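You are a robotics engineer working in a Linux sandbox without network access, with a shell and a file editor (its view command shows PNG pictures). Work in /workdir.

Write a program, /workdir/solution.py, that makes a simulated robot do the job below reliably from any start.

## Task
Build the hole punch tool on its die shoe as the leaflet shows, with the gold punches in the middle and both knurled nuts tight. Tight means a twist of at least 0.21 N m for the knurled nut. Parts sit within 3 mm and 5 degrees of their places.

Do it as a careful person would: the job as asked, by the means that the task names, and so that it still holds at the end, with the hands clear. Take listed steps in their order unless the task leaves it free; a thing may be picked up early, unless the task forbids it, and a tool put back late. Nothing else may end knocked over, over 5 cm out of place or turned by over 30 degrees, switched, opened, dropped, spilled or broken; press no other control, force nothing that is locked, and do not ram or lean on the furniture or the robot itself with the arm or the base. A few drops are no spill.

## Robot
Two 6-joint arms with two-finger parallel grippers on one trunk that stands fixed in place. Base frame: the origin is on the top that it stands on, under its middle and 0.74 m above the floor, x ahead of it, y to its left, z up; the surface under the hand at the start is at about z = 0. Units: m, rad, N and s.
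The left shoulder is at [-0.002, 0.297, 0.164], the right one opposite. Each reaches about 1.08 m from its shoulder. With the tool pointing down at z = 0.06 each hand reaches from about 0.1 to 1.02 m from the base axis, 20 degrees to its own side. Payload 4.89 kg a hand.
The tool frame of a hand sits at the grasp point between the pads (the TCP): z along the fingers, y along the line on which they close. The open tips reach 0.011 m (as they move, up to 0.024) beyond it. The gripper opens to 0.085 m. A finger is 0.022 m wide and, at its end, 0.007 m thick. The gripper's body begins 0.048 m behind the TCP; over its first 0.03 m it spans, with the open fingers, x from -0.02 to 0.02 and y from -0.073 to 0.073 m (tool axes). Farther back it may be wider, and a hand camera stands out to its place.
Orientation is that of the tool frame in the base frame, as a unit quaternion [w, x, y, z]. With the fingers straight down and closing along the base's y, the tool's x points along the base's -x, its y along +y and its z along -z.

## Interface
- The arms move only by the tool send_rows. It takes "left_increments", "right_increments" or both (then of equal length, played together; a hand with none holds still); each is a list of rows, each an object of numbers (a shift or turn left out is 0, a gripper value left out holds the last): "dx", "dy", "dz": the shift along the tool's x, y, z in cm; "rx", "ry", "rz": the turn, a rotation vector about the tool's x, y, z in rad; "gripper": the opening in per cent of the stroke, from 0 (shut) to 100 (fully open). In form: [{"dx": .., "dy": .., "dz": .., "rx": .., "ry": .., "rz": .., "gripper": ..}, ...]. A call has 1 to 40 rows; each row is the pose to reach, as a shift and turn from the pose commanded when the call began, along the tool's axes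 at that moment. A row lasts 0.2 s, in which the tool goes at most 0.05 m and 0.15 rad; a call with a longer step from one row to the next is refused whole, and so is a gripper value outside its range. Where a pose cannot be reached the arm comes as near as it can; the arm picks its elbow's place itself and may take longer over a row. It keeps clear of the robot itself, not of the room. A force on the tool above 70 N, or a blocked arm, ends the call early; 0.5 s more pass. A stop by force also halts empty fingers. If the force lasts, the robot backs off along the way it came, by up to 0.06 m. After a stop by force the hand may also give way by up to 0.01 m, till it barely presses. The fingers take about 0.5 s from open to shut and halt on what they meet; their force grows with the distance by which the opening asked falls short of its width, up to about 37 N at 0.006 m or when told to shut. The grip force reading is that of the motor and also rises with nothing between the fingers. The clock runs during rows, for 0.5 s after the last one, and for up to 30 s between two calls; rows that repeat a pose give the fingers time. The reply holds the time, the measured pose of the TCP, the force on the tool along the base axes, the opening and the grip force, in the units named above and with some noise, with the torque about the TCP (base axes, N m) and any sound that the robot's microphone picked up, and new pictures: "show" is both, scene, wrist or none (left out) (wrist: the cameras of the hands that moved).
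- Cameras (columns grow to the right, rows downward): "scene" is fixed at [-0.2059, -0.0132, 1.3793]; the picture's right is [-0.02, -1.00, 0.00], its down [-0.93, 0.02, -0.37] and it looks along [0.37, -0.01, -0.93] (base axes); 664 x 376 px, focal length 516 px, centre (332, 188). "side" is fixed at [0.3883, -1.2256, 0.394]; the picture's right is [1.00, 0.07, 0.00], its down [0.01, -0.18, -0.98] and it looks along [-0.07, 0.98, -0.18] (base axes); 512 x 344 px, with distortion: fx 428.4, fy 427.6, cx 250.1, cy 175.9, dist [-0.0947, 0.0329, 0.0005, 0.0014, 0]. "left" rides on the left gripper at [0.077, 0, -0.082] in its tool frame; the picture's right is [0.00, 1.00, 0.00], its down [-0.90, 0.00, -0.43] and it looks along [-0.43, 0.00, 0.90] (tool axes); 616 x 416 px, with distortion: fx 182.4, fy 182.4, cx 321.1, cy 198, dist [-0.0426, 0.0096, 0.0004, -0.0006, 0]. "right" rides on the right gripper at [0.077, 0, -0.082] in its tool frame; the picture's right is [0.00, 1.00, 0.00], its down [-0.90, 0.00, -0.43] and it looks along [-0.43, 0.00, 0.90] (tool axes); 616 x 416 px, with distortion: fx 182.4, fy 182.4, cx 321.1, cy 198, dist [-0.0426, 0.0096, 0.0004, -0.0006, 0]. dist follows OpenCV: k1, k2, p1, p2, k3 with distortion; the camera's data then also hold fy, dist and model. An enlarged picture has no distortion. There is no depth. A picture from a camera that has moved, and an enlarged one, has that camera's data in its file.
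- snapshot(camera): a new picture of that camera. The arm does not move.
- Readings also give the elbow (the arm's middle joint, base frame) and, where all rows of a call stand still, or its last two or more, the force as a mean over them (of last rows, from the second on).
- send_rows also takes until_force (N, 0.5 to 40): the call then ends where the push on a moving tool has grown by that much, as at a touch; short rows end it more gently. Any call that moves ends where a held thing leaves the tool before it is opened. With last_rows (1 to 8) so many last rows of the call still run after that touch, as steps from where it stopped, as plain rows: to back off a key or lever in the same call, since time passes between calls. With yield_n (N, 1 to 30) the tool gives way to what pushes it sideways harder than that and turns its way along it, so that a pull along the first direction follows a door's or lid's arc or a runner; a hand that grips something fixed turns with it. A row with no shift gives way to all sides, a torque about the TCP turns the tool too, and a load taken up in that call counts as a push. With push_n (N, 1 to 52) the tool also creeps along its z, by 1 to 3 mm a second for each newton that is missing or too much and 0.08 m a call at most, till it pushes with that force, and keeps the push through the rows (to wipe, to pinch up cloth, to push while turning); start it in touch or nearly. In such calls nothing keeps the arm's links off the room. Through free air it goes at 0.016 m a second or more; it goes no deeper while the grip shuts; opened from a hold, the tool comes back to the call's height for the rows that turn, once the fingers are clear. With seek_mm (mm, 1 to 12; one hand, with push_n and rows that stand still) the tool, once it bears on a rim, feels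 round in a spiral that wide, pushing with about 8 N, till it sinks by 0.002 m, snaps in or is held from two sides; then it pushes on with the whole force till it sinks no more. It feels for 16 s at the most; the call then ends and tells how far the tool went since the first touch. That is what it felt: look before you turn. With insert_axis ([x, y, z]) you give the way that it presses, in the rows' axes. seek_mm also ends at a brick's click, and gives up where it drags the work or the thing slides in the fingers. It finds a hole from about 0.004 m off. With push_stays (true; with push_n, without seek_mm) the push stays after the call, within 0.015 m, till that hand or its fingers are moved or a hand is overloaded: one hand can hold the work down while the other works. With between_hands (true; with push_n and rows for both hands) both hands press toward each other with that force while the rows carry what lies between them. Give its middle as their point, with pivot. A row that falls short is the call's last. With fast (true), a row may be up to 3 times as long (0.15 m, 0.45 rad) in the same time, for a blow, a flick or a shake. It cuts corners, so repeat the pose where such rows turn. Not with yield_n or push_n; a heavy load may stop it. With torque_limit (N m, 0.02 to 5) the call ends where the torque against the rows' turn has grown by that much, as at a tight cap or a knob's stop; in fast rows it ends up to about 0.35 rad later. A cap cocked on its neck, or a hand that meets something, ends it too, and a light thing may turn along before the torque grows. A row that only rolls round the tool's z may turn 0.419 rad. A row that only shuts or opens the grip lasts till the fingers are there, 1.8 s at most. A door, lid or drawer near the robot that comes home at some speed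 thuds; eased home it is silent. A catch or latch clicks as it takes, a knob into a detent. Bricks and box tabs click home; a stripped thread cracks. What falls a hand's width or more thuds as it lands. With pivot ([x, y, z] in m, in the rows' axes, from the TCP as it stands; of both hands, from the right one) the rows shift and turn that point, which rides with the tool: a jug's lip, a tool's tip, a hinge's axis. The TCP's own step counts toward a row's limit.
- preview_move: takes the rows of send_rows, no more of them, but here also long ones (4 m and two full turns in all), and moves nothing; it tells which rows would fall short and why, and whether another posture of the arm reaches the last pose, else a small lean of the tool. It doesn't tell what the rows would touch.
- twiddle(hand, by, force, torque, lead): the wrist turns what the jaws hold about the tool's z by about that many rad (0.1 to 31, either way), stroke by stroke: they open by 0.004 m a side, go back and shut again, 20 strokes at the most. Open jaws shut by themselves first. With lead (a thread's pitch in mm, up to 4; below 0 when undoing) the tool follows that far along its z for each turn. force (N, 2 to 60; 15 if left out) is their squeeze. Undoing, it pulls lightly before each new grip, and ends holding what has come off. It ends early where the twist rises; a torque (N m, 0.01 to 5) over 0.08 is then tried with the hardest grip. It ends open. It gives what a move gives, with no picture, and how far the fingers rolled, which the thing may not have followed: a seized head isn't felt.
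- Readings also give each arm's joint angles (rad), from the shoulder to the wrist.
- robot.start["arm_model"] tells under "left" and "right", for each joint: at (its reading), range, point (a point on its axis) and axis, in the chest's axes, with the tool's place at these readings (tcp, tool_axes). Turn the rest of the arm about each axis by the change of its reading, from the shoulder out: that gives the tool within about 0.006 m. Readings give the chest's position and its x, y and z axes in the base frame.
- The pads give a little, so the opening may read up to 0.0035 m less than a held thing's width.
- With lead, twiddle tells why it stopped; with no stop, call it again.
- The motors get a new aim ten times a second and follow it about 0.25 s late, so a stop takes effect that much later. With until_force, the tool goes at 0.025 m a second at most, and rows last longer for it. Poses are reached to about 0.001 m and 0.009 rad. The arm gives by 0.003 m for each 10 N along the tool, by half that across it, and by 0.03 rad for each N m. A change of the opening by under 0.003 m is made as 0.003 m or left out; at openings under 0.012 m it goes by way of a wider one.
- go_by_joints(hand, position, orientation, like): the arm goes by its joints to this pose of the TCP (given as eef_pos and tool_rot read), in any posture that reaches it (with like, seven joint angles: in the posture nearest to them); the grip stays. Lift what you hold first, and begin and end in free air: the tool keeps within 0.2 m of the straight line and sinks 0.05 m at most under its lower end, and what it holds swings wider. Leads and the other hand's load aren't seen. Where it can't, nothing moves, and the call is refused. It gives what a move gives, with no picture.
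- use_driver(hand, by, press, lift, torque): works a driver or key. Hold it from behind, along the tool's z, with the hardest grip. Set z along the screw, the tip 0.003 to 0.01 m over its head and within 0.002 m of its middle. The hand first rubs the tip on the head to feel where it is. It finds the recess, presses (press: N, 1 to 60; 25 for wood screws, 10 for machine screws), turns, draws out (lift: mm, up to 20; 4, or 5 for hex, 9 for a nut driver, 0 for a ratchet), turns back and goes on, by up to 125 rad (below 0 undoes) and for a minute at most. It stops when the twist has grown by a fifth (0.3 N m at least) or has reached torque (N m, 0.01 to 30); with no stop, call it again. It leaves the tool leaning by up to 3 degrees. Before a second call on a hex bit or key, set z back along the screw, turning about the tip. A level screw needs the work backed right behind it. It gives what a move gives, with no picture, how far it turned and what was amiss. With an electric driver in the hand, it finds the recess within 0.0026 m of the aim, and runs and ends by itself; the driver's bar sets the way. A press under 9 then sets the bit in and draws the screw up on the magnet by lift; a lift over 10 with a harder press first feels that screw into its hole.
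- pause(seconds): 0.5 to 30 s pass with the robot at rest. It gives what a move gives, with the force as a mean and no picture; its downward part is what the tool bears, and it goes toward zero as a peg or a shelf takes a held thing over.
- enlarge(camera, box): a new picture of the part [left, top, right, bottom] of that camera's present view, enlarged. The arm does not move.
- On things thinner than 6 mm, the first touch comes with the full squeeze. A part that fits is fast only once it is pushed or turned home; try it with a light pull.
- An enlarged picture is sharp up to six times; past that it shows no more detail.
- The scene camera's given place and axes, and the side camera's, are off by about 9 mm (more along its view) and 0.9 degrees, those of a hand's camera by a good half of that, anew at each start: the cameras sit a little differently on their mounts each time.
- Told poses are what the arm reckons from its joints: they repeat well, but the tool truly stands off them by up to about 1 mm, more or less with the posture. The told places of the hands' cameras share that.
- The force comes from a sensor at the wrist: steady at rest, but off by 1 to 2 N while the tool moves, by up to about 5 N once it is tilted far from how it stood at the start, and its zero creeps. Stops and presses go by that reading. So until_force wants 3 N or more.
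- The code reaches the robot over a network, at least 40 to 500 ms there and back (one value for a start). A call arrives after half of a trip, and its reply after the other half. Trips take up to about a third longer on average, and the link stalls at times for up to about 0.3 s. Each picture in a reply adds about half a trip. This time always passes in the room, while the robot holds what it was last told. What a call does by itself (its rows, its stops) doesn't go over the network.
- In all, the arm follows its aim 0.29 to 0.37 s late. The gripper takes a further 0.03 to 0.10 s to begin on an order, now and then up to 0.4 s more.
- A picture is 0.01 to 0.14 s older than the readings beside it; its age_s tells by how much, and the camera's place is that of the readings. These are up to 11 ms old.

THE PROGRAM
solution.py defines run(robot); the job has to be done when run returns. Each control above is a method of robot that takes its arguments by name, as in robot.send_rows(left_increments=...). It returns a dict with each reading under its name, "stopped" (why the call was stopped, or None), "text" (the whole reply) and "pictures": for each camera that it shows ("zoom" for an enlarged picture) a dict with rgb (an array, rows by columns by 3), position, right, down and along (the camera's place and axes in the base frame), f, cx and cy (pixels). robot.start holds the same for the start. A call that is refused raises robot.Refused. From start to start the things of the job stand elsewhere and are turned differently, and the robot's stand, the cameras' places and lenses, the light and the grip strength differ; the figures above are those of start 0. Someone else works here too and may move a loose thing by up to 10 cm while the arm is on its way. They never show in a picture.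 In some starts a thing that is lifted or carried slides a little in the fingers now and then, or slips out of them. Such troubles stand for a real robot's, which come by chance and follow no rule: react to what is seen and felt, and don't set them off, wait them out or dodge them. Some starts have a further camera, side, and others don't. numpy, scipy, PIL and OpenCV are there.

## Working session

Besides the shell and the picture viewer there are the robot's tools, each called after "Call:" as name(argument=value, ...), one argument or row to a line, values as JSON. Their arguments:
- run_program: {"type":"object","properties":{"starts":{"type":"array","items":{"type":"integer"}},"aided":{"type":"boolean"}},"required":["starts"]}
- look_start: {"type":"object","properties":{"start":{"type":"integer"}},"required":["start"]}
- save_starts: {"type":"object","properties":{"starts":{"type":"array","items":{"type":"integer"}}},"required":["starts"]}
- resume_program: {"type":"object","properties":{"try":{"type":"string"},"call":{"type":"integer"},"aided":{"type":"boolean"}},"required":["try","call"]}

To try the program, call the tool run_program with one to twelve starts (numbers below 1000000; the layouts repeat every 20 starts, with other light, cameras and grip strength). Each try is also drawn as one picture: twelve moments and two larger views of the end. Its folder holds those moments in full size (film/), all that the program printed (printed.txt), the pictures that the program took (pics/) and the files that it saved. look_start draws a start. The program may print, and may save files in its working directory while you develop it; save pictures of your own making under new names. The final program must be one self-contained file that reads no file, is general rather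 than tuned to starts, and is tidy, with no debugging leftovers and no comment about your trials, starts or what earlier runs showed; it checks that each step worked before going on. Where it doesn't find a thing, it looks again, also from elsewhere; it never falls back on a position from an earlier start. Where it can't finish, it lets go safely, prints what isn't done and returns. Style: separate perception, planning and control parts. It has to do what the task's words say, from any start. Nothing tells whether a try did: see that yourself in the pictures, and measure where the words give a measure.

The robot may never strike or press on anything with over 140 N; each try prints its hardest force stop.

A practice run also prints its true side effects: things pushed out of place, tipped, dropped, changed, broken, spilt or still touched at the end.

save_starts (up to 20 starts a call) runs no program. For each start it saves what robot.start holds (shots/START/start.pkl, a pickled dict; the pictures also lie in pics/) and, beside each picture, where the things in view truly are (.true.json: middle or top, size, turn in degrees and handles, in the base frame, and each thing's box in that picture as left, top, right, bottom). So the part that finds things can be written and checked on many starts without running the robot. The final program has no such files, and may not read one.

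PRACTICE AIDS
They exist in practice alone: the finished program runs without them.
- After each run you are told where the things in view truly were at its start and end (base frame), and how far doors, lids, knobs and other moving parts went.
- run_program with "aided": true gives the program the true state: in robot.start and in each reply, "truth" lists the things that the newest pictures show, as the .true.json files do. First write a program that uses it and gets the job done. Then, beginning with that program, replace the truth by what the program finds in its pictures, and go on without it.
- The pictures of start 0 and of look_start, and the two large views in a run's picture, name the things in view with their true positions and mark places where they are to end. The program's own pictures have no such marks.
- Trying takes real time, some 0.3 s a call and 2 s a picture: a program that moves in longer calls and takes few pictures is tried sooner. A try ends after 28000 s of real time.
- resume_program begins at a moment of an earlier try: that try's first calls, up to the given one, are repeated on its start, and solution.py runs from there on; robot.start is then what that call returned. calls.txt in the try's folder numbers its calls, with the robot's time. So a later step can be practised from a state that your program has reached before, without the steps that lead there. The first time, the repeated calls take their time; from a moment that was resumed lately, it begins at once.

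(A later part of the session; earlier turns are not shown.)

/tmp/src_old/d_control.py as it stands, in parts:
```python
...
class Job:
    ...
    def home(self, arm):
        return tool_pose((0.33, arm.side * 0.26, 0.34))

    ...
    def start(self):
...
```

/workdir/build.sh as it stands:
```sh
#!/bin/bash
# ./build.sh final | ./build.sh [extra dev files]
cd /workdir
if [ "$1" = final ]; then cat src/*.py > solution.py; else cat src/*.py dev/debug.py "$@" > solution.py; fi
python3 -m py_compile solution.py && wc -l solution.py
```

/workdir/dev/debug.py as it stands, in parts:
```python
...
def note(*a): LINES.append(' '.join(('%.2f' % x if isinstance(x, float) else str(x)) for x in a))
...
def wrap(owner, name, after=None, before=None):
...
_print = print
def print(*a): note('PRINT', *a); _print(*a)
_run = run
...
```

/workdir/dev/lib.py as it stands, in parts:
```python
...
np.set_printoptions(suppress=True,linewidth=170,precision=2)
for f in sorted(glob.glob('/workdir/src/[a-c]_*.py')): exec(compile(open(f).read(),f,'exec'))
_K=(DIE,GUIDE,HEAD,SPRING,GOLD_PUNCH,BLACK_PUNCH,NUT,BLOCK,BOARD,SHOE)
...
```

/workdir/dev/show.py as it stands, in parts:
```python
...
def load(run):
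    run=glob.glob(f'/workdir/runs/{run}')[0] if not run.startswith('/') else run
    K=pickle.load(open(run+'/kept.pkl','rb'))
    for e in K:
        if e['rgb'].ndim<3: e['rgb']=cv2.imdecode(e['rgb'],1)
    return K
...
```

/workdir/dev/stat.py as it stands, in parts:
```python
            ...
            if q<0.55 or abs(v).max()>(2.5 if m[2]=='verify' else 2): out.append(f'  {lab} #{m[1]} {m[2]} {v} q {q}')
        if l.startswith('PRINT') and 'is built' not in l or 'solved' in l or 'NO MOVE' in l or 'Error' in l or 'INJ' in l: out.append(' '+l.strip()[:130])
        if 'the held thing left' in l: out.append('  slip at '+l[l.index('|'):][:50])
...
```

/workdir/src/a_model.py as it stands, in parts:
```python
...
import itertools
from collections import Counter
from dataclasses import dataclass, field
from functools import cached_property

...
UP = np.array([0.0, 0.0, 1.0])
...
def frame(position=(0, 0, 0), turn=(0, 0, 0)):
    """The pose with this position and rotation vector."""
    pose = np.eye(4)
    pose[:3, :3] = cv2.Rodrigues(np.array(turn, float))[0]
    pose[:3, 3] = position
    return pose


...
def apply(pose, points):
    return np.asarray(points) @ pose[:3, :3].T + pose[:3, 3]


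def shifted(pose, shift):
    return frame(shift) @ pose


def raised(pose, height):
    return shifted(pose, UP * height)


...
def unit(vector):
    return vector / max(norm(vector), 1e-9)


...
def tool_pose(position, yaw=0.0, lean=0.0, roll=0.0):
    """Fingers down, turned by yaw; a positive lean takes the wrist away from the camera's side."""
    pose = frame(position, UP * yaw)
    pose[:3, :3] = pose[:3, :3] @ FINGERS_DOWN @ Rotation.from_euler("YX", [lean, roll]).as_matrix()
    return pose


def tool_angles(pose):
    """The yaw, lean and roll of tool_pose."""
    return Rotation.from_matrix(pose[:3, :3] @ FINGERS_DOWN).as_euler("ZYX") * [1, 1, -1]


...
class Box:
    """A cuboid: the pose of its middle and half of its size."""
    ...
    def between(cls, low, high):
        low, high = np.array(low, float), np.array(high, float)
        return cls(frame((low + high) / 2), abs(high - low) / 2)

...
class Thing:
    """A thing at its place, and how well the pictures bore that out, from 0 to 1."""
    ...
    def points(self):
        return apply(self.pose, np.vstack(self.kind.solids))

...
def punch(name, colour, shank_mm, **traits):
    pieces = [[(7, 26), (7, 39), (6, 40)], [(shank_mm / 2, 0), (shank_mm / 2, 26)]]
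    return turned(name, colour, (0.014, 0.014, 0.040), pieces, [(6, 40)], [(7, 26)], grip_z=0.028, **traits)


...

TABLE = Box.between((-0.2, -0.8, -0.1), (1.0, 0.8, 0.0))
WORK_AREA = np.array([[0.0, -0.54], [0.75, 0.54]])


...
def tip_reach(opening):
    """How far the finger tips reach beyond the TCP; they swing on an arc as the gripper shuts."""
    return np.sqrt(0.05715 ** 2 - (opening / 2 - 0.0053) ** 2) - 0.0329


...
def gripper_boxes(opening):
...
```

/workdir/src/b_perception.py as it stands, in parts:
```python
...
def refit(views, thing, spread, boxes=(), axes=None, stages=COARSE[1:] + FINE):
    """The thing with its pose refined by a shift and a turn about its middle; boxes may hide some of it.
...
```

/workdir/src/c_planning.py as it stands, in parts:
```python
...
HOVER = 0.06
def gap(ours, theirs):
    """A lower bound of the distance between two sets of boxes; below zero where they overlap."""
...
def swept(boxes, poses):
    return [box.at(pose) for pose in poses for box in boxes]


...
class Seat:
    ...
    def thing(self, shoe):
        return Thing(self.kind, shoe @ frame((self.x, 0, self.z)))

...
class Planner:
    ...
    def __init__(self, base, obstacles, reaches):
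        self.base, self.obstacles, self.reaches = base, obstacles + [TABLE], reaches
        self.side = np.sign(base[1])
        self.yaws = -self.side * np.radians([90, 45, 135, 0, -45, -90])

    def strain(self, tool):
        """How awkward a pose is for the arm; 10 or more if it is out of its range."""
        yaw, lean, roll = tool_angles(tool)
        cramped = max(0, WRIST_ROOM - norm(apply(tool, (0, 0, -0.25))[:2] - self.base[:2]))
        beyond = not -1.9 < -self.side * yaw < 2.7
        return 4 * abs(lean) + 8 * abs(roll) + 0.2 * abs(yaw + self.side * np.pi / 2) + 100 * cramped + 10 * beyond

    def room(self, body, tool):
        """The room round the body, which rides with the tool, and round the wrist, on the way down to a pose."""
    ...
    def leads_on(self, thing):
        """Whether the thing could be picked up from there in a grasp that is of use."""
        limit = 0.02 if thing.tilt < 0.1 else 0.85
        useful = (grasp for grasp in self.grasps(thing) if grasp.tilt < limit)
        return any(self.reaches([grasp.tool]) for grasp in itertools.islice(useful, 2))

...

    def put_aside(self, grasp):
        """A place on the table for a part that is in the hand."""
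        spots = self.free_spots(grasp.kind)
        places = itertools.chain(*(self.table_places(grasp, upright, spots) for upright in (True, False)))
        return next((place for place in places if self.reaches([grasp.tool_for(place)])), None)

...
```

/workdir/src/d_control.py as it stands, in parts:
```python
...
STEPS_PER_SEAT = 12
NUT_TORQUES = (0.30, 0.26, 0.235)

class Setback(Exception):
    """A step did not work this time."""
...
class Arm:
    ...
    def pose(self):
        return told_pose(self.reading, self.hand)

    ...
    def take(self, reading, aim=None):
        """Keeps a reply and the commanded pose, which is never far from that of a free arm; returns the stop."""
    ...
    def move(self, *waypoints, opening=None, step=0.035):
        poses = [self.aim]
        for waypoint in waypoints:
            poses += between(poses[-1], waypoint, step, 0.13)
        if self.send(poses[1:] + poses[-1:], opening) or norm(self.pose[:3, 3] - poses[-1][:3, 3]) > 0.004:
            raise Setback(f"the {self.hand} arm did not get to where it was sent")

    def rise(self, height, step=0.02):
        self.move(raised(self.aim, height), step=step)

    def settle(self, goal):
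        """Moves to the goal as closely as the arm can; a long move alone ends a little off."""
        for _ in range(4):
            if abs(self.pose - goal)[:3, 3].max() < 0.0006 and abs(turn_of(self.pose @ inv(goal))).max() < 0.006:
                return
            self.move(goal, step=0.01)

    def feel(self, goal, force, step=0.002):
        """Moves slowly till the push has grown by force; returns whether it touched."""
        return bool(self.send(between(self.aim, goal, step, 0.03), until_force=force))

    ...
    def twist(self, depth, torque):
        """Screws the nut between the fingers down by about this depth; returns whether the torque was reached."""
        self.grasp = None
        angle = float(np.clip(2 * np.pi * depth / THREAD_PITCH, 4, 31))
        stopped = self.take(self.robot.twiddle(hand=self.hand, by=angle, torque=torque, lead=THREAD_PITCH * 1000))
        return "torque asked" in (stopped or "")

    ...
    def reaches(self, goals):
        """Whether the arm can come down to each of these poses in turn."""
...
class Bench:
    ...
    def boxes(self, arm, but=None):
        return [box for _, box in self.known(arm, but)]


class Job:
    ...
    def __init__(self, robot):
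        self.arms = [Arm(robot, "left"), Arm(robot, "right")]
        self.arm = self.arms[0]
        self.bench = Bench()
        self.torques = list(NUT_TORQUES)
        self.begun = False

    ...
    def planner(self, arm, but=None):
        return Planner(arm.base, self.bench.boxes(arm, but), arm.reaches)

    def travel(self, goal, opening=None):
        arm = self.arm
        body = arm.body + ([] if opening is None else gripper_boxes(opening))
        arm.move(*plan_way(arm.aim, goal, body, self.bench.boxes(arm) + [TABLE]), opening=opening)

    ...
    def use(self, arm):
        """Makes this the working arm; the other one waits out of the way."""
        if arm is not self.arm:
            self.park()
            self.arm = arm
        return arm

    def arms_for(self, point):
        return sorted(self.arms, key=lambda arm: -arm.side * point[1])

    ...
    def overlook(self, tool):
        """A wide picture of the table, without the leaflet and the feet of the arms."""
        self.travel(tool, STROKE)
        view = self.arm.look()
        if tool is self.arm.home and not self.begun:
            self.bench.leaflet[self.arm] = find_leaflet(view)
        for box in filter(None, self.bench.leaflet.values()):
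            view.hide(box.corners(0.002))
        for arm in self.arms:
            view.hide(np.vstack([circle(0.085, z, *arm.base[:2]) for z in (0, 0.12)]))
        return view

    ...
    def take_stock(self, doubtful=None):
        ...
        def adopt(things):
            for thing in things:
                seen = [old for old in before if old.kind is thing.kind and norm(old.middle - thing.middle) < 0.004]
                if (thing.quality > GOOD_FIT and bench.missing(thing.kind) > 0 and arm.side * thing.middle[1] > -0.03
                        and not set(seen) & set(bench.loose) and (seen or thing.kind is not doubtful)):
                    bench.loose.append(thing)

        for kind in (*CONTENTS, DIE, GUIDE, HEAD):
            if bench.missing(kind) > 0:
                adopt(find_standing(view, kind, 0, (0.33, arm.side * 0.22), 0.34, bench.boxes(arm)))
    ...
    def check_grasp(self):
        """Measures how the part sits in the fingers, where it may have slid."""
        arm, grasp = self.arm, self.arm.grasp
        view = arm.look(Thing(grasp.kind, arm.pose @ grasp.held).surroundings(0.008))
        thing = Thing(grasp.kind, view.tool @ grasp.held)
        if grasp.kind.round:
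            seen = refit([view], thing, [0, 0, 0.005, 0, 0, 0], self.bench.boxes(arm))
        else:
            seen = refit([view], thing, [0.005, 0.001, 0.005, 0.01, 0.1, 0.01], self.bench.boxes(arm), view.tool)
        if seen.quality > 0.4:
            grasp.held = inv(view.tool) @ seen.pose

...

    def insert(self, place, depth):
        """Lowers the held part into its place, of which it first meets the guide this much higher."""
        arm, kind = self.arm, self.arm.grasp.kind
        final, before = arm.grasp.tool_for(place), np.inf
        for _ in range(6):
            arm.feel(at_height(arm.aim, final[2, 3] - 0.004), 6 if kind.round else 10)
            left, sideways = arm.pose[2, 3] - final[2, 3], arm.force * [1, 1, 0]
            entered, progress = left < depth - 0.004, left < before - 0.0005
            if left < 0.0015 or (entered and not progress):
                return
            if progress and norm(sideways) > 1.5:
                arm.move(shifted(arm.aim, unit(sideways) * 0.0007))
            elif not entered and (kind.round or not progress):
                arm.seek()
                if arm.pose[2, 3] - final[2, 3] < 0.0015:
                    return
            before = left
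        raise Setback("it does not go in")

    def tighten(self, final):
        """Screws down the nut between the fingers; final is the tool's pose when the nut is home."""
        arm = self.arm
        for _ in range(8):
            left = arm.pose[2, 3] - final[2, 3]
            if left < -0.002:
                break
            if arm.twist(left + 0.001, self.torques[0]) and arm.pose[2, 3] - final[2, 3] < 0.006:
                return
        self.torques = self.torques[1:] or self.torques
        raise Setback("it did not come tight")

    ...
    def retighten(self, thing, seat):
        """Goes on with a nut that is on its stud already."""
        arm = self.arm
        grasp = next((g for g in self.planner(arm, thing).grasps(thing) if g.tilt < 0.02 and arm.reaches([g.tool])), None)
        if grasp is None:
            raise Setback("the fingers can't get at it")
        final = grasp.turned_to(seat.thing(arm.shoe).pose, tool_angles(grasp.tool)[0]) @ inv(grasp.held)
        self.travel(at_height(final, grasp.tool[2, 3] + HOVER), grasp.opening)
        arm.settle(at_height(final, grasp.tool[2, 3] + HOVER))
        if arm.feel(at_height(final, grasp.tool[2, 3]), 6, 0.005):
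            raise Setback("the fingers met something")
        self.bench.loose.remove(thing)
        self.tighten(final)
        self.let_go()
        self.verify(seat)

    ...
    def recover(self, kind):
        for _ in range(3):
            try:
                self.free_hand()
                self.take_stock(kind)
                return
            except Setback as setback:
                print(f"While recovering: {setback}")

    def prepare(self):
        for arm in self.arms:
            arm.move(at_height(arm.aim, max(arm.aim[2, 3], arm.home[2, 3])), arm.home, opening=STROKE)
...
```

View /workdir/pics/m.png

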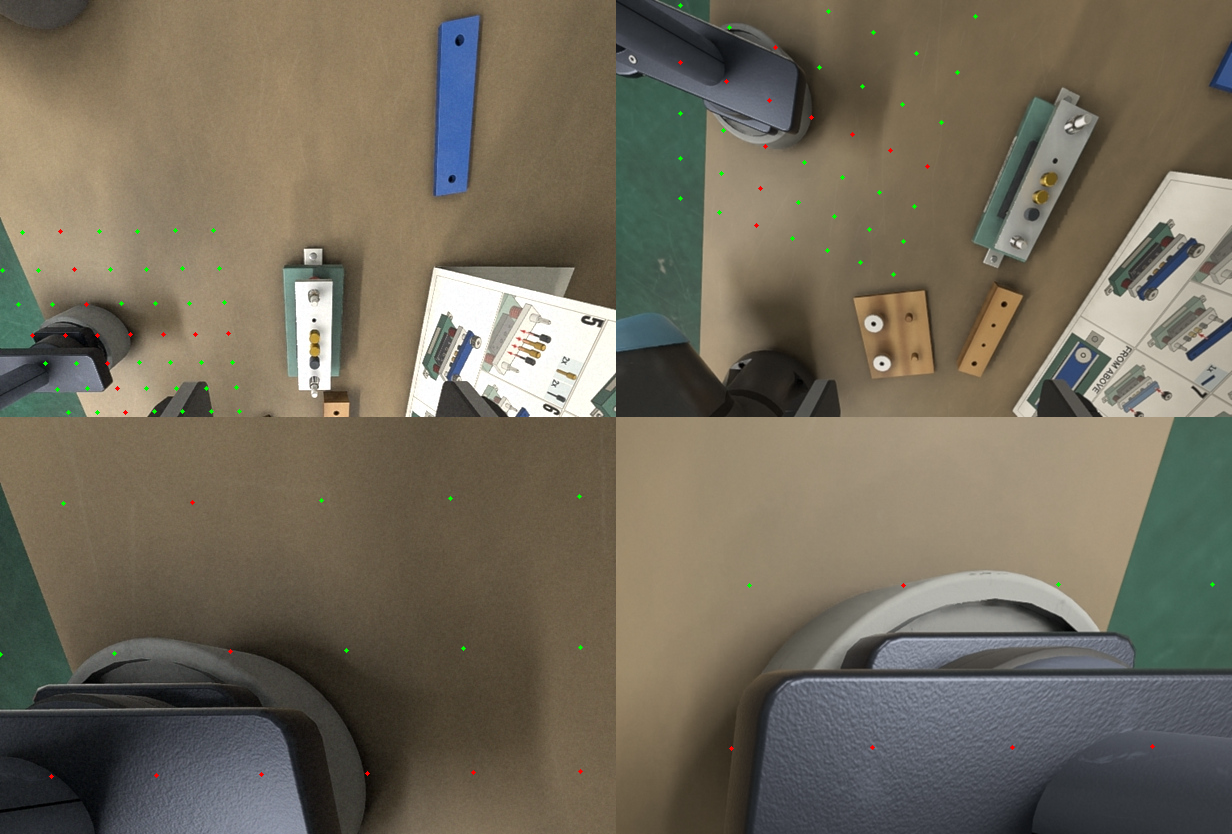

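```bash
cd /workdir && sed -n '/^right nut/,$p' runs/022_start7/notes.txt | grep -v "stock\|confirm" | cut -c1-150 | head -40; python3 - <<'E'
import pickle
s=pickle.load(open('/workdir/shots/0/start.pkl','rb'))
print({k:v for k,v in s.items() if 'joint' in k})
for k,v in s['arm_model']['left'].items(): print(k,v)
E
```

```text
right nut 515.20 cpu 12.66
  move nut [ 176.3 -223.5   16.5] tilt 0 yaw 0 q 0.78 | grasp [75.  11.5 -0. ] w 30/54 | to table [ 300.  -140.     8.5] [90.  11.5 -0. ]
    gripped 29.1 [-1.   0.8  0.8] 20.30
    #104 check_grasp shift [ 0.   0.  -0.9] turn [ 0. -0.  0.] q 0.77
    #105 check_grasp shift [ 0.   0.  -0.2] turn [-0.  0. -0.] q 0.75
      stop feel  the force on the tool changed by as much as was |  [ 300.1 -137.3   30.3] [-1.3  1.   0.6] w 29.1
    left [ 0.1  0.9 -0.9] True
right nut 551.90 cpu 13.29
  move nut [ 300.  -140.     8.5] tilt 0 yaw 15 q 1.00 | grasp [90.  0. -0.] w 30/54 | to seat [329.8 -42.   94.5] [90.  0. -0.]
    gripped 29.1 [-0.6  0.5  0.6] 20.70
    #108 check_grasp shift [0.  0.  1.3] turn [-0.  0.  0.] q 0.82
    #109 check_grasp shift [0.  0.  0.1] turn [-0. -0. -0.] q 0.99
      stop feel  the force on the tool changed by as much as was |  [329.9 -42.2 122.5] [-0.2  0.9  0.7] w 29.1
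    left [ 0.1 -0.2  9.5] True
    twist 10.5 0.30 False rolled 19.20 [330.2 -42.6 119.1]
    twist 7.1 0.30 False rolled 15.71 [330.  -42.3 116.4]
    twist 4.4 0.30 False rolled 7.92 [328.9 -41.9 115.1]
    twist 3.1 0.30 False rolled 7.80 [329.6 -42.8 114.7]
    twist 2.7 0.30 False rolled 13.46 [329.3 -42.1 114.3]
    twist 2.3 0.30 False rolled 11.19 [330.3 -41.9 113.6]
    twist 1.6 0.30 False rolled 7.92 [328.3 -42.5 113.7]
    twist 1.7 0.30 False rolled 8.43 [331.  -41.8 112.9]
PRINT The right nut: it did not come tight
right nut 1068.70 cpu 14.31
    #113 blobs nut [[351.0, 25.0]]
    #114 solved 3 of 3 nut [330.4 -42.1  94.5] tilt 0 yaw 56 q 0.91
    twist 1.0 0.26 False rolled 4.92 [330.5 -42.4 113.9]
      stop twist the twist at the wrist rose to the torque asked  |  [330.4 -42.4 113.9] [-0.2  0.2 -0.1] w 44.7
    twist 0.5 0.26 True rolled 0.14 [330.4 -42.4 113.9]
    #117 verify shift [0.  0.  1.4] turn [0. 0. 0.] q 0.89
left nut 1155.50 cpu 15.34
  move nut [ 135.5 -164.    16.5] tilt 0 yaw 0 q 0.86 | grasp [90.  11.5  0. ] w 30/54 | to table [ 300.  -140.     8.5] [90.  11.5 -0. ]
    gripped 29.9 [-1.6  1.1  0.1] 21.30
    #120 check_grasp shift [ 0.   0.  -0.2] turn [-0. -0. -0.] q 0.91
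    #121 check_grasp shift [0.  0.  0.2] turn [0. 0. 0.] q 0.89
      stop feel  the force on the tool changed by as much as was |  [ 299.7 -138.5   30.7] [-1.3  1.3  0.2] w 29.9
    left [-0.3 -0.3  0.5] True
left nut 1184.20 cpu 15.93
  move nut [ 300.  -140.     8.5] tilt 0 yaw 0 q 1.00 | grasp [90.  0. -0.] w 30/54 | to seat [329.8  82.   94.5] [90.  0. -0.]
    gripped 29.9 [-0.4  0.7 -0.7] 20.00
{'left_joint angles': [0.468, 0.089, 0.0, 1.372, 1.464, 1.571, 0.468], 'right_joint angles': [-0.052, -0.072, 0.0, 1.538, 1.47, 1.571, -0.052]}
at [0.4674, 0.08936, 0.0, 1.37253, 1.46363, 1.5708, 0.46705]
range [[-2.96706, 2.96706], [-1.65806, 1.95477], [0.0, 0.0], [0.03491, 2.86234], [-1.15192, 4.76475], [-2.96706, 2.96706], [-3.05433, 3.05433]]
point [[0.06, 0.42, 0.0], [-0.0022, 0.2968, 0.0], [-0.0022, 0.2968, 0.0], [0.0907, 0.3967, 0.4233], [0.4386, 0.2211, 0.4659], [0.3813, 0.1077, 0.4659], [0.4707, 0.0625, 0.3661]]
axis [[0.0, 0.0, -1.0], [0.4506, 0.8927, 0.0], [0.0, 0.0, 0.0], [0.4506, 0.8927, 0.0], [-0.4506, -0.8927, 0.0], [0.8927, -0.4506, 0.0017], [-0.0015, 0.0008, 1.0]]
slides [False, False, False, False, False, False, False]
tcp [0.471, 0.0624, 0.2241]
tool_axes [[-1.0, 0.0005, -0.0015], [0.0005, 1.0, -0.0008], [0.0015, -0.0008, -1.0]]
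```

```bash
cd /workdir && cat > dev/ed.py <<'E'
def edit(path, *pairs):
    path = '/workdir/src/' + {'a': 'a_model.py', 'b': 'b_perception.py', 'c': 'c_planning.py', 'd': 'd_control.py'}[path]
    s = open(path).read()
    for old, new in zip(pairs[::2], pairs[1::2]):
        assert s.count(old) == 1, (s.count(old), old)
        s = s.replace(old, new)
    open(path, 'w').write(s)
E
cd dev && python3 - <<'E'
from ed import edit
edit('a',
"""    pieces = [[(7, 26), (7, 39), (6, 40)], [(shank_mm / 2, 0), (shank_mm / 2, 26)]]
""","""    pieces = [[(7, 26), (7, 39), (6, 40)], [(shank_mm / 2 - 1.2, 0), (shank_mm / 2, 1.6), (shank_mm / 2, 26)]]
""",
"""TABLE = Box.between((-0.2, -0.8, -0.1), (1.0, 0.8, 0.0))
""","""TABLE = Box.between((-0.2, -0.8, -0.1), (1.0, 0.8, 0.0))
TRUNK = Box.between((-0.2, -0.055, 0.0), (0.055, 0.055, 0.3))
""")
edit('c',
"obstacles + [TABLE], reaches","obstacles + [TABLE, TRUNK], reaches",
'''    def put_aside(self, grasp):
''','''    def pusher(self, thing, heading, length):
        """The tool's pose with the shut fingers behind a part, from where they can push it this far."""
        way = apply(frame(turn=UP * heading), (1, 0, 0))
        tips = thing.middle - way * (np.max((thing.middle - thing.points) @ way) + 0.016)
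        tips[2] = thing.points[:, 2].min() + 0.003
        yaws = (heading + np.arange(4) * np.pi / 2 + np.pi) % (2 * np.pi) - np.pi
        tools = [tool_pose(tips + UP * 0.011 * abs(np.sin(lean)), yaw, lean) @ frame(-UP * tip_reach(0))
                 for yaw, lean in itertools.product(yaws, (0, 0.35, -0.35))]
        for tool in sorted(tools, key=self.strain):
            path = [shifted(tool, way * part * (length + 0.005)) for part in (0, 0.33, 0.67, 1)]
            clear = all(self.strain(pose) < 10 and self.room(gripper_boxes(0), pose) > 0.001 for pose in path)
            if clear and self.reaches(path[::3]):
                return path[::3]
        return None

    def shove(self, thing):
        """The start and the end of a push that takes a part out of a tight spot, or None."""
        lengthwise = thing.pose[:3, 2 if thing.kind.round else 0]
        headings = np.arctan2(lengthwise[1], lengthwise[0]) + np.radians([0, 180, 90, 270, 45, 135, 225, 315])
        tight = min(0, gap(swept(thing.boxes, [frame(UP * 0.002)]), self.obstacles)) - 0.001
        for length, heading in itertools.product((0.03, 0.06, 0.09), headings):
            path = [frame((step * np.cos(heading), step * np.sin(heading), 0.002))
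                    for step in np.linspace(0, length, 13)]
            if gap(swept(thing.boxes, path), self.obstacles) > tight:
                push = self.pusher(thing, heading, length)
                if push and self.leads_on(Thing(thing.kind, raised(path[-1], -0.002) @ thing.pose)):
                    return push
        return None

    def put_aside(self, grasp):
''',
'"""The tool\'s pose with the shut fingers behind a part, from where they can push it this far."""','"""The tool\'s poses before and after its shut fingers have pushed a part this far, or None."""')
edit('d',
"NUT_TORQUES = (0.30, 0.26, 0.235)","""
# The torque asked in each round of twisting; a weak grip slips on the nut before it reaches the higher ones.
NUT_TORQUES = (0.30, 0.30, 0.30, 0.28, 0.26, 0.26, 0.25, 0.24, 0.235, 0.235)""",
"        self.torques = list(NUT_TORQUES)\n","",
"""        for _ in range(8):
            left = arm.pose[2, 3] - final[2, 3]
            if left < -0.002:
                break
            if arm.twist(left + 0.001, self.torques[0]) and""","""        for torque in NUT_TORQUES:
            left = arm.pose[2, 3] - final[2, 3]
            if left < -0.003:
                break
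            if arm.twist(left + 0.001, torque) and""",
"        self.torques = self.torques[1:] or self.torques\n","",
"self.bench.boxes(arm) + [TABLE]), opening","self.bench.boxes(arm) + [TABLE, TRUNK]), opening",
"""without the leaflet and the feet of the arms.""","""without the leaflet and the robot.""",
"""        for box in filter(None, self.bench.leaflet.values()):
""","""        for box in filter(None, [TRUNK, *self.bench.leaflet.values()]):
""",
"seen = refit([view], thing, [0, 0, 0.005, 0, 0, 0], self.bench.boxes(arm))","seen = refit([view], thing, [0, 0, 0.005, 0, 0, 0], self.bench.boxes(arm), thing.pose)",
'''    def settle(self, goal):
''','''    def unwind(self):
        """Goes home by the joints, for when the robot's own body bars the straight way."""
        x, y, z, w = Rotation.from_matrix(self.home[:3, :3]).as_quat().tolist()
        with suppress(self.robot.Refused):
            self.take(self.robot.go_by_joints(hand=self.hand, position=self.home[:3, 3].tolist(),
                                              orientation=[w, x, y, z], like=self.robot.start[self.hand + "_joint angles"]))

    def settle(self, goal):
''',
'''    def insert(self, place, depth):
''','''    def shove(self, thing, start, end):
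        """Pushes a part along with the shut fingers."""
        arm = self.arm
        self.travel(raised(start, HOVER), 0)
        arm.settle(raised(start, HOVER))
        if arm.feel(start, 6, 0.005):
            raise Setback("the fingers met something")
        self.bench.loose.remove(thing)
        arm.feel(end, 12, 0.005)
        arm.move(shifted(arm.aim, unit(start[:3, 3] - end[:3, 3]) * 0.003))
        arm.rise(HOVER)

    def insert(self, place, depth):
''',
'''        raise Setback("the fingers can't get at it")

    def free_hand''','''        for thing in things:
            for arm in self.arms_for(thing.middle):
                push = self.planner(self.use(arm), thing).shove(thing)
                if push:
                    return self.shove(thing, *push)
        raise Setback("the fingers can't get at it")

    def free_hand''',
'''                print(f"While recovering: {setback}")
''','''                print(f"While recovering: {setback}")
                if not self.arm.grasp:
                    self.arm.unwind()
''')
edit('a',"from collections import Counter\n","from collections import Counter\nfrom contextlib import suppress\n")
E
cd .. && cat >> dev/debug.py <<'E'
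wrap(Planner, 'shove', lambda r, p, t: note('  SHOVE', None if r is None else (r[0][:3, 3] * 1000, r[1][:3, 3] * 1000, np.degrees(tool_angles(r[0])))))
wrap(Arm, 'unwind', lambda r, arm: note('PRINT unwind', arm.pose[:3, 3] * 1000))
E
sed -i "s/or 'INJ' in l:/or 'INJ' in l or 'SHOVE' in l:/" dev/stat.py
sed -i "s/^def print(\*a): note('PRINT', \*a); _print(\*a)/def print(*a): note('PRINT', *a); (str(a[0]).startswith(('Not', 'Stop', 'The hole'))) and _print(*a)/" dev/debug.py
./build.sh dev/inject.py; grep -n "" runs/022_start4/calls.txt | sed -n '40,70p' | cut -c1-60 | tr '\n' ';'
```

```text
1696 solution.py
40:40 72.1 s preview_move;41:41 78.2 s send_rows;42:42 78.3 s enlarge;43:43 79.5 s send_rows;44:44 80.7 s send_rows;45:45 81.8 s send_rows;46:46 83.0 s send_rows;47:47 86.3 s send_rows;48:48 86.4 s enlarge;49:49 88.2 s send_rows;50:50 89.7 s send_rows;51:51 89.8 s enlarge;52:52 91.9 s send_rows;53:53 93.6 s send_rows;54:54 95.0 s send_rows;55:55 96.5 s send_rows;56:56 101.3 s send_rows;57:57 101.4 s enlarge;58:58 103.6 s send_rows;59:59 103.7 s enlarge;60:60 103.8 s preview_move;61:61 103.9 s preview_move;62:62 103.9 s preview_move;63:63 108.9 s send_rows;64:64 109.0 s enlarge;65:65 111.8 s send_rows;66:66 111.8 s enlarge;67:67 114.7 s send_rows;68:68 114.7 s enlarge;69:69 121.1 s send_rows;70:70 123.0 s send_rows;
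```

Call:
run_program(
  starts=[4,110,112,113,116,100],
)

```text
start 4: the program ran to its end; ended at 750 s after 287 calls; force stops 0; side effects: none; picture: runs/023_start4/film.png
truly, at the start (base frame, m): black die plate middle [0.199, 0.26, 0.006], turned -112.0 degrees; silver guide plate middle [0.282, 0.281, 0.006], turned -90.0 degrees; blue head plate middle [0.415, 0.193, 0.005], turned -72.0 degrees; thin black punch middle [0.309, -0.229, 0.024], turned -76.0 degrees; thick gold punch middle [0.327, -0.299, 0.024], turned -76.0 degrees; thick gold punch middle [0.3, -0.194, 0.024], turned -76.0 degrees; thin black punch middle [0.318, -0.264, 0.024], turned -76.0 degrees; red die spring middle [0.191, -0.134, 0.023], turned -68.0 degrees; red die spring middle [0.218, -0.201, 0.023], turned -68.0 degrees; knurled nut middle [0.141, -0.154, 0.017], turned -68.0 degrees; knurled nut middle [0.168, -0.221, 0.017], turned -68.0 degrees; leaflet middle [0.602, -0.064, 0.133], turned -95.0 degrees
truly, at the end (base frame, m): black die plate middle [0.33, 0.02, 0.026], turned -90.0 degrees; silver guide plate middle [0.33, 0.02, 0.056], turned -90.0 degrees; blue head plate middle [0.33, 0.02, 0.082], turned -90.0 degrees; thin black punch middle [0.33, -0.009, 0.056], turned -75.0 degrees; thick gold punch middle [0.33, 0.01, 0.056], turned -76.0 degrees; thick gold punch middle [0.33, 0.029, 0.056], turned -76.0 degrees; thin black punch middle [0.33, 0.048, 0.056], turned -75.0 degrees; red die spring middle [0.329, -0.042, 0.035], turned -68.0 degrees; red die spring middle [0.33, 0.082, 0.035], turned -68.0 degrees; knurled nut middle [0.33, 0.082, 0.095], turned -85.0 degrees; knurled nut middle [0.33, -0.042, 0.095],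 turned -79.0 degrees; punch block middle [0.313, -0.247, 0.015], turned -76.0 degrees; parts board middle [0.18, -0.177, 0.011], turned -68.0 degrees; leaflet middle [0.602, -0.064, 0.133], turned -95.0 degrees
The hole punch tool is built and both nuts are tight.

start 110: the program ran to its end; ended at 246 s after 122 calls; force stops 0; side effects: pressed on wallx- with the arm or base; picture: runs/023_start110/film.png
truly, at the start (base frame, m): black die plate middle [0.177, 0.264, 0.006], turned -116.0 degrees; silver guide plate middle [0.307, 0.29, 0.006], turned -86.0 degrees; blue head plate middle [0.405, 0.243, 0.005], turned -83.0 degrees; thin black punch middle [0.465, -0.205, 0.024], turned -126.0 degrees; thick gold punch middle [0.422, -0.263, 0.024], turned -126.0 degrees; thick gold punch middle [0.486, -0.176, 0.024], turned -126.0 degrees; thin black punch middle [0.444, -0.234, 0.024], turned -126.0 degrees; red die spring middle [0.227, -0.072, 0.023], turned -72.0 degrees; red die spring middle [0.249, -0.14, 0.023], turned -72.0 degrees; knurled nut middle [0.176, -0.089, 0.017], turned -72.0 degrees; knurled nut middle [0.198, -0.157, 0.017], turned -72.0 degrees; leaflet middle [0.594, 0.108, 0.133], turned -99.0 degrees; punch block middle [0.454, -0.219, 0.015], turned -126.0 degrees
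truly, at the end (base frame, m): black die plate middle [0.177, 0.264, 0.006], turned -116.0 degrees; silver guide plate middle [0.307, 0.29, 0.006], turned -86.0 degrees; blue head plate middle [0.405, 0.243, 0.005], turned -83.0 degrees; thin black punch middle [0.465, -0.205, 0.024], turned -126.0 degrees; thick gold punch middle [0.422, -0.263, 0.024], turned -126.0 degrees; thick gold punch middle [0.486, -0.176, 0.024], turned -126.0 degrees; thin black punch middle [0.444, -0.234, 0.024], turned -126.0 degrees; red die spring middle [0.227, -0.072, 0.023], turned -72.0 degrees; red die spring middle [0.249, -0.14, 0.023], turned -72.0 degrees; knurled nut middle [0.176, -0.089, 0.017], turned -72.0 degrees; knurled nut middle [0.198, -0.157, 0.017], turned -72.0 degrees; punch block middle [0.454, -0.219, 0.015], turned -126.0 degrees; parts board middle [0.214, -0.114, 0.011], turned -72.0 degrees; leaflet middle [0.594, 0.108, 0.133], turned -99.0 degrees
Stopped: the die plate could not be fitted
Not done: die plate, right spring, left spring, guide plate, right gold punch, left gold punch, right black punch, left black punch, head plate, right nut, left nut

start 112: the program ran to its end; ended at 2064 s after 1551 calls; force stops 2, the hardest at 91 N; side effects: none; picture: runs/023_start112/film.png
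truly, at the start (base frame, m): black die plate middle [0.234, 0.162, 0.006], turned -68.0 degrees; silver guide plate middle [0.336, 0.245, 0.006], turned -78.0 degrees; blue head plate middle [0.435, 0.257, 0.005], turned -78.0 degrees; thin black punch middle [0.401, -0.106, 0.024], turned -117.0 degrees; thick gold punch middle [0.369, -0.17, 0.024], turned -117.0 degrees; thick gold punch middle [0.417, -0.074, 0.024], turned -117.0 degrees; thin black punch middle [0.385, -0.138, 0.024], turned -117.0 degrees; red die spring middle [0.249, -0.156, 0.023], turned -110.0 degrees; red die spring middle [0.224, -0.223, 0.023], turned -110.0 degrees; knurled nut middle [0.199, -0.137, 0.017], turned -110.0 degrees; knurled nut middle [0.174, -0.205, 0.017], turned -110.0 degrees; leaflet middle [0.607, -0.073, 0.133], turned -85.0 degrees; punch block middle [0.393, -0.122, 0.015], turned -117.0 degrees
truly, at the end (base frame, m): black die plate middle [0.33, 0.02, 0.026], turned -90.0 degrees; silver guide plate middle [0.33, 0.02, 0.056], turned -90.0 degrees; blue head plate middle [0.33, 0.02, 0.082], turned -90.0 degrees; thin black punch middle [0.331, 0.048, 0.056], turned -163.0 degrees; thick gold punch middle [0.331, 0.029, 0.056], turned -75.0 degrees; thick gold punch middle [0.331, 0.01, 0.056], turned -105.0 degrees; thin black punch middle [0.33, -0.009, 0.056], turned -116.0 degrees; red die spring middle [0.33, 0.082, 0.035], turned 160.0 degrees; red die spring middle [0.33, -0.041, 0.035], turned -67.0 degrees; knurled nut middle [0.33, -0.042, 0.095], turned -127.0 degrees; knurled nut middle [0.34, 0.181, 0.015], turned -180.0 degrees; punch block middle [0.393, -0.122, 0.015], turned -117.0 degrees; parts board middle [0.213, -0.18, 0.011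], turned -110.0 degrees; leaflet middle [0.607, -0.073, 0.133], turned -85.0 degrees
Stopped: the left nut could not be fitted
Not done: left nut

start 113: the program ran to its end; ended at 357 s after 218 calls; force stops 0; side effects: none; picture: runs/023_start113/film.png
truly, at the start (base frame, m): black die plate middle [0.151, 0.194, 0.006], turned -90.0 degrees; silver guide plate middle [0.317, 0.229, 0.006], turned -106.0 degrees; blue head plate middle [0.435, 0.251, 0.005], turned -95.0 degrees; thin black punch middle [0.316, -0.204, 0.024], turned -71.0 degrees; thick gold punch middle [0.339, -0.272, 0.024], turned -71.0 degrees; thick gold punch middle [0.304, -0.17, 0.024], turned -71.0 degrees; thin black punch middle [0.327, -0.238, 0.024], turned -71.0 degrees; red die spring middle [0.212, -0.091, 0.023], turned -118.0 degrees; red die spring middle [0.178, -0.155, 0.023], turned -118.0 degrees; knurled nut middle [0.164, -0.066, 0.017], turned -118.0 degrees; knurled nut middle [0.131, -0.13, 0.017], turned -118.0 degrees; leaflet middle [0.624, -0.059, 0.133], turned -81.0 degrees; punch block middle [0.322, -0.221, 0.015], turned -71.0 degrees
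truly, at the end (base frame, m): black die plate middle [0.33, 0.02, 0.026], turned -90.0 degrees; silver guide plate middle [0.33, 0.02, 0.056], turned -90.0 degrees; blue head plate middle [0.435, 0.251, 0.005], turned -95.0 degrees; thin black punch middle [0.315, -0.204, 0.024], turned -71.0 degrees; thick gold punch middle [0.333, -0.155, 0.006], turned -41.0 degrees; thick gold punch middle [0.329, 0.01, 0.056], turned -72.0 degrees; thin black punch middle [0.327, -0.238, 0.024], turned -71.0 degrees; red die spring middle [0.331, -0.042, 0.035], turned -112.0 degrees; red die spring middle [0.331, 0.081, 0.035], turned -111.0 degrees; knurled nut middle [0.164, -0.066, 0.017], turned -118.0 degrees; knurled nut middle [0.131, -0.13, 0.017], turned -118.0 degrees; punch block middle [0.321, -0.221, 0.015], turned -71.0 degrees; parts board middle [0.172, -0.111, 0.011], turned -118.0 degrees; leaflet middle [0.624, -0.059, 0.133], turned -81.0 degrees
Stopped: the left gold punch could not be fitted
Not done: left gold punch, right black punch, left black punch, head plate, right nut, left nut

start 116: the program ran to its end; ended at 880 s after 417 calls; force stops 0; side effects: none; picture: runs/023_start116/film.png
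truly, at the start (base frame, m): black die plate middle [0.15, 0.176, 0.006], turned -76.0 degrees; silver guide plate middle [0.338, 0.289, 0.006], turned -82.0 degrees; blue head plate middle [0.514, 0.24, 0.005], turned -102.0 degrees; thin black punch middle [0.348, -0.197, 0.024], turned -115.0 degrees; thick gold punch middle [0.318, -0.263, 0.024], turned -115.0 degrees; thick gold punch middle [0.363, -0.165, 0.024], turned -115.0 degrees; thin black punch middle [0.333, -0.23, 0.024], turned -115.0 degrees; red die spring middle [0.231, -0.17, 0.023], turned -111.0 degrees; red die spring middle [0.205, -0.237, 0.023], turned -111.0 degrees; knurled nut middle [0.18, -0.15, 0.017], turned -111.0 degrees; knurled nut middle [0.154, -0.218, 0.017], turned -111.0 degrees; leaflet middle [0.613, -0.091, 0.133], turned -76.0 degrees; punch block middle [0.341, -0.214, 0.015], turned -115.0 degrees
truly, at the end (base frame, m): black die plate middle [0.33, 0.02, 0.026], turned -90.0 degrees; silver guide plate middle [0.33, 0.019, 0.056], turned -90.0 degrees; blue head plate middle [0.33, 0.019, 0.082], turned -90.0 degrees; thin black punch middle [0.33, 0.048, 0.056], turned -114.0 degrees; thick gold punch middle [0.33, 0.01, 0.056], turned -115.0 degrees; thick gold punch middle [0.33, 0.029, 0.056], turned -105.0 degrees; thin black punch middle [0.33, -0.009, 0.056], turned -101.0 degrees; red die spring middle [0.33, 0.082, 0.035], turned -111.0 degrees; red die spring middle [0.33, -0.043, 0.035], turned -22.0 degrees; knurled nut middle [0.33, -0.042, 0.095], turned -127.0 degrees; knurled nut middle [0.33, 0.082, 0.095], turned -172.0 degrees; punch block middle [0.341, -0.214, 0.015], turned -115.0 degrees; parts board middle [0.194, -0.194, 0.011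], turned -111.0 degrees; leaflet middle [0.613, -0.091, 0.133], turned -76.0 degrees
The hole punch tool is built and both nuts are tight.

start 100: the program ran to its end; ended at 912 s after 463 calls; force stops 0; side effects: none; picture: runs/023_start100/film.png
truly, at the start (base frame, m): black die plate middle [0.174, 0.135, 0.006], turned -75.0 degrees; silver guide plate middle [0.304, 0.244, 0.006], turned -110.0 degrees; blue head plate middle [0.405, 0.237, 0.005], turned -104.0 degrees; thin black punch middle [0.402, -0.221, 0.024], turned -60.0 degrees; thick gold punch middle [0.439, -0.283, 0.024], turned -60.0 degrees; thick gold punch middle [0.384, -0.19, 0.024], turned -60.0 degrees; thin black punch middle [0.421, -0.252, 0.024], turned -60.0 degrees; red die spring middle [0.244, -0.057, 0.023], turned -61.0 degrees; red die spring middle [0.279, -0.12, 0.023], turned -61.0 degrees; knurled nut middle [0.197, -0.083, 0.017], turned -61.0 degrees; knurled nut middle [0.231, -0.146, 0.017], turned -61.0 degrees; leaflet middle [0.604, 0.099, 0.133], turned -102.0 degrees; punch block middle [0.411, -0.236, 0.015], turned -60.0 degrees
truly, at the end (base frame, m): black die plate middle [0.33, 0.02, 0.026], turned -90.0 degrees; silver guide plate middle [0.33, 0.02, 0.056], turned -90.0 degrees; blue head plate middle [0.331, 0.02, 0.082], turned -90.0 degrees; thin black punch middle [0.33, -0.009, 0.056], turned -60.0 degrees; thick gold punch middle [0.33, 0.01, 0.056], turned -59.0 degrees; thick gold punch middle [0.33, 0.029, 0.056], turned -60.0 degrees; thin black punch middle [0.33, 0.048, 0.056], turned -59.0 degrees; red die spring middle [0.33, -0.043, 0.035], turned -92.0 degrees; red die spring middle [0.331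, 0.082, 0.035], turned -22.0 degrees; knurled nut middle [0.33, 0.082, 0.095], turned -78.0 degrees; knurled nut middle [0.33, -0.042, 0.095], turned -83.0 degrees; punch block middle [0.411, -0.236, 0.015], turned -60.0 degrees; parts board middle [0.238, -0.101, 0.011], turned -61.0 degrees; leaflet middle [0.604, 0.099, 0.133], turned -102.0 degrees
The hole punch tool is built and both nuts are tight.
```

```bash
cd /workdir && python3 dev/stat.py 023 | grep -v "on purpose" | uniq | cut -c1-150 | head -120
```

```text
023_start4 OK grip 37.60 seeks 0
  | grasp [75. 11.5 -0. ] w 30/54 | to table [ 380. -160. 8.5] [90. 11.5 -0. ]
  right nut #67 check_grasp [ 0.   0.  -2.4] q 0.69
023_start100 OK grip 44.70 seeks 0
 INJ drop spring at [272.5 -51.3 146. ]
 #32 solved 3 of 3 spring [244.9 -56.2  22.2] tilt 0 yaw 18 q 0.85
 INJ drop spring at [330.3  82.5 146. ]
 #47 solved 3 of 3 spring [186.8 -17.1  12.4] tilt 86 yaw -154 q 0.75
  | grasp [99.7 0. -4.1] w 30/54 | to table [ 300. -240. 11.6] [90. 0. -0.]
  left spring #52 check_grasp [-0.2 -0.   0. ] q 0.47
 #55 solved 3 of 3 spring [ 299.9 -240.5   12.6] tilt 85 yaw 163 q 0.76
  | grasp [-0.3 0. -0. ] w 24/48 | to table [ 300. -240. 11.6] [90. -4.8 0. ]
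 #63 solved 3 of 3 spring [ 299.1 -240.6   12.2] tilt 87 yaw -132 q 0.74
  | grasp [90.8 45.8 -0. ] w 24/48 | to seat [330.3 82.5 41. ] [-45. -47.1 -0. ]
 PRINT The guide plate: the right arm did not get to where it was sent
 PRINT While recovering: the right arm did not get to where it was sent
 PRINT unwind [ 329.6 -260.2  339.8]
023_start110 FAILED grip 0 seeks 0
 PRINT The die plate: the left arm did not get to where it was sent
 PRINT Stopped: the die plate could not be fitted
 PRINT Not done: die plate, right spring, left spring, guide plate, right gold punch, left gold punch, right black punch, left blac
023_start112 FAILED grip 40.00 seeks 0
 INJ drop spring at [299.9 -91.5 148.7]
 #32 solved 3 of 3 spring [297.6 -86.7  12.1] tilt 88 yaw 75 q 0.65
  | grasp [51.6 0. -0. ] w 24/48 | to table [ 320. -240. 11.6] [90. 2.3 -0. ]
 #40 solved 3 of 3 spring [ 320.4 -239.5   11.6] tilt 90 yaw 177 q 0.75
  | grasp [89. 37.2 0. ] w 24/48 | to seat [330.2 -41.5 47. ] [135. -52.5 -0. ]
 INJ drop spring at [ 259.5 -125.5  148.5]
 #55 solved 3 of 3 spring [ 278.  -129.9   19.4] tilt 89 yaw 144 q 0.71
  | grasp [38.7 0. -0. ] w 24/48 | to table [ 320. -240. 11.6] [90. -0.8 -0. ]
 #63 solved 3 of 3 spring [ 319.5 -240.    12.1] tilt 88 yaw 47 q 0.70
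  | grasp [89.1 37.2 -0. ] w 24/48 | to seat [330.2 82.5 41. ] [-45. -50.4 -0. ]
  left spring #68 check_grasp [-0.  -0.7 -0. ] q 0.53
 INJ drop gold punch at [417.5 -72.8 119.3]
 #83 solved 3 of 3 gold punch [417.6 -73.1  24.1] tilt 0 yaw -3 q 0.89
 INJ drop gold punch at [ 362.3 -136.3  165.8]
 #98 solved 2 of 3 black punch [452.  166.4 108.9] tilt 5 yaw -1 q 0.00
 #102 solved 3 of 3 gold punch [ 374.6 -158.3   39.7] tilt 56 yaw 72 q 0.41
 #108 solved 3 of 3 black punch [ 385.3 -137.3   24.2] tilt 0 yaw 2 q 0.71
  | grasp [61.7 20.1 -0. ] w 14/38 | to seat [330.2 30. 68. ] [ 90. -35.7 0. ]
  left gold punch #114 check_grasp [ 0.  -0.  -2.4] q 0.66
 INJ drop black punch at [358.6 -12.7 145.2]
 #128 solved 3 of 3 black punch [407.2 -23.9   7.4] tilt 91 yaw 42 q 0.72
  | grasp [106.7 -20. 1.4] w 40/46 | to table [ 340. -260. 7.] [45. 0. -0.]
 PRINT The left black punch: the fingers did not close on it
 #137 solved 3 of 3 black punch [418.3 -17.    7.5] tilt 91 yaw 9 q 0.66
  | grasp [109.2 -11.5 1.5] w 40/64 | to table [ 340. -260. 7.] [45. 0. -0.]
 #145 solved 2 of 3 black punch [452.  166.5 110.4] tilt 8 yaw -0 q 0.00
 #148 solved 3 of 3 black punch [ 338.5 -262.3    7. ] tilt 90 yaw -134 q 0.61
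  | grasp [135.4 37.2 -0. ] w 14/38 | to seat [330.2 49. 68. ] [ 90. -52.9 0. ]
  left black punch #152 confirm [-0.2 -0.1  0. ] q 0.51
  head plate #156 confirm [0. 0. 0.] q 0.0
 PRINT The head plate: it is not where it was
 #159 solved 3 of 3 head plate [514.2 291.3   5.6] tilt 2 yaw -64 q 0.88
  | grasp [-63.5 0. -1.7] w 36/60 | to seat [330.2 20.5 81. ] [-89.9 -0. -0. ]
  | grasp [90. 11.5 0. ] w 30/54 | to table [ 320. -240. 8.5] [90. 11.5 -0. ]
 INJ drop nut at [ 290.8 -231.    83.1]
 #174 solved 3 of 3 nut [ 298.  -255.3    8.5] tilt 180 yaw 144 q 0.62
 NO MOVE nut [ 298.  -255.3    8.5] tilt 180 yaw 144 q 0.62
  | grasp [-90. -37.2 -0. ] w 30/54 | to table [280. 180. 14.8] [-135. 52.8 0. ]
 PRINT The right nut: the left arm did not get to where it was sent
 PRINT While recovering: the left arm did not get to where it was sent
 PRINT unwind [ 304.2 -213.   381.4]
 PRINT While recovering: the left arm did not get to where it was sent
 PRINT unwind [329.9 260.6 340.4]
 NO MOVE nut [ 298.  -255.3    8.5] tilt 180 yaw 144 q 0.62
  | grasp [-90. -37.2 -0. ] w 30/54 | to table [280. 180. 14.8] [-135. 52.8 0. ]
 PRINT The right nut: the left arm did not get to where it was sent
 NO MOVE nut [ 298.  -255.3    8.5] tilt 180 yaw 144 q 0.62
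  | grasp [-90. -37.2 -0. ] w 30/54 | to table [280. 180. 14.8] [-135. 52.8 0. ]
  right nut #180 confirm [ 0.2 -0.1  0. ] q 0.54
  right nut #181 check_grasp [ 0.  -0.   0.7] q 0.45
  right nut #182 check_grasp [ 0.  0. -0.] q 0.54
 #184 solved 3 of 3 nut [280.5 180.   14.9] tilt 90 yaw -48 q 0.67
  | grasp [-134.8 0. -0. ] w 30/54 | to table [340. 180. 14.8] [-90. 0.4 -0. ]
  right nut #190 check_grasp [-0. -0. -0.] q 0.47
 #192 solved 3 of 3 nut [339.4 180.   14.8] tilt 90 yaw -6 q 0.68
  | grasp [-90.3 0. -0. ] w 30/54 | to table [340. 180. 14.8] [-90. 0.2 0. ]
  right nut #198 check_grasp [-0.   0.1 -0. ] q 0.53
 #200 solved 3 of 3 nut [335.4 179.8  14.8] tilt 90 yaw -9 q 0.69
  | grasp [-89.9 0. -0. ] w 30/54 | to table [340. 180. 14.8] [-90. 0.2 0. ]
  right nut #206 check_grasp [ 0.   0.2 -0. ] q 0.52
 #208 solved 3 of 3 nut [346.  180.3  14.8] tilt 90 yaw 1 q 0.68
  | grasp [-90.8 0. -0. ] w 30/54 | to table [340. 180. 14.8] [-90. -0.2 0. ]
  right nut #214 check_grasp [-0.   0.3  0. ] q 0.52
 #216 solved 3 of 3 nut [340.1 182.7  17.9] tilt 157 yaw -112 q 0.37
 #219 solved 2 of 3 nut [297.4  22.3  15.7] tilt 98 yaw 6 q 0.46
 NO MOVE nut [297.4  22.3  15.7] tilt 98 yaw 6 q 0.46
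 PRINT The right nut: the right arm did not get to where it was sent
 NO MOVE nut [297.4  22.3  15.7] tilt 98 yaw 6 q 0.46
 SHOVE None
 PRINT The left nut: the fingers can't get at it
 NO MOVE nut [297.4  22.3  15.7] tilt 98 yaw 6 q 0.46
 SHOVE None
 PRINT The left nut: the fingers can't get at it
 NO MOVE nut [297.4  22.3  15.7] tilt 98 yaw 6 q 0.46
 SHOVE None
 PRINT The left nut: the fingers can't get at it
 NO MOVE nut [297.4  22.3  15.7] tilt 98 yaw 6 q 0.46
 SHOVE None
 PRINT The left nut: the fingers can't get at it
 NO MOVE nut [297.4  22.3  15.7] tilt 98 yaw 6 q 0.46
 SHOVE None
 PRINT The left nut: the fingers can't get at it
 NO MOVE nut [297.4  22.3  15.7] tilt 98 yaw 6 q 0.46
 SHOVE None
 PRINT The left nut: the fingers can't get at it
 NO MOVE nut [297.4  22.3  15.7] tilt 98 yaw 6 q 0.46
 SHOVE None
 PRINT The left nut: the fingers can't get at it
 NO MOVE nut [297.4  22.3  15.7] tilt 98 yaw 6 q 0.46
 SHOVE None
 PRINT The left nut: the fingers can't get at it
 NO MOVE nut [297.4  22.3  15.7] tilt 98 yaw 6 q 0.46
 SHOVE None
 PRINT The left nut: the fingers can't get at it
 NO MOVE nut [297.4  22.3  15.7] tilt 98 yaw 6 q 0.46
 SHOVE None
 PRINT The left nut: the fingers can't get at it
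 NO MOVE nut [297.4  22.3  15.7] tilt 98 yaw 6 q 0.46
```

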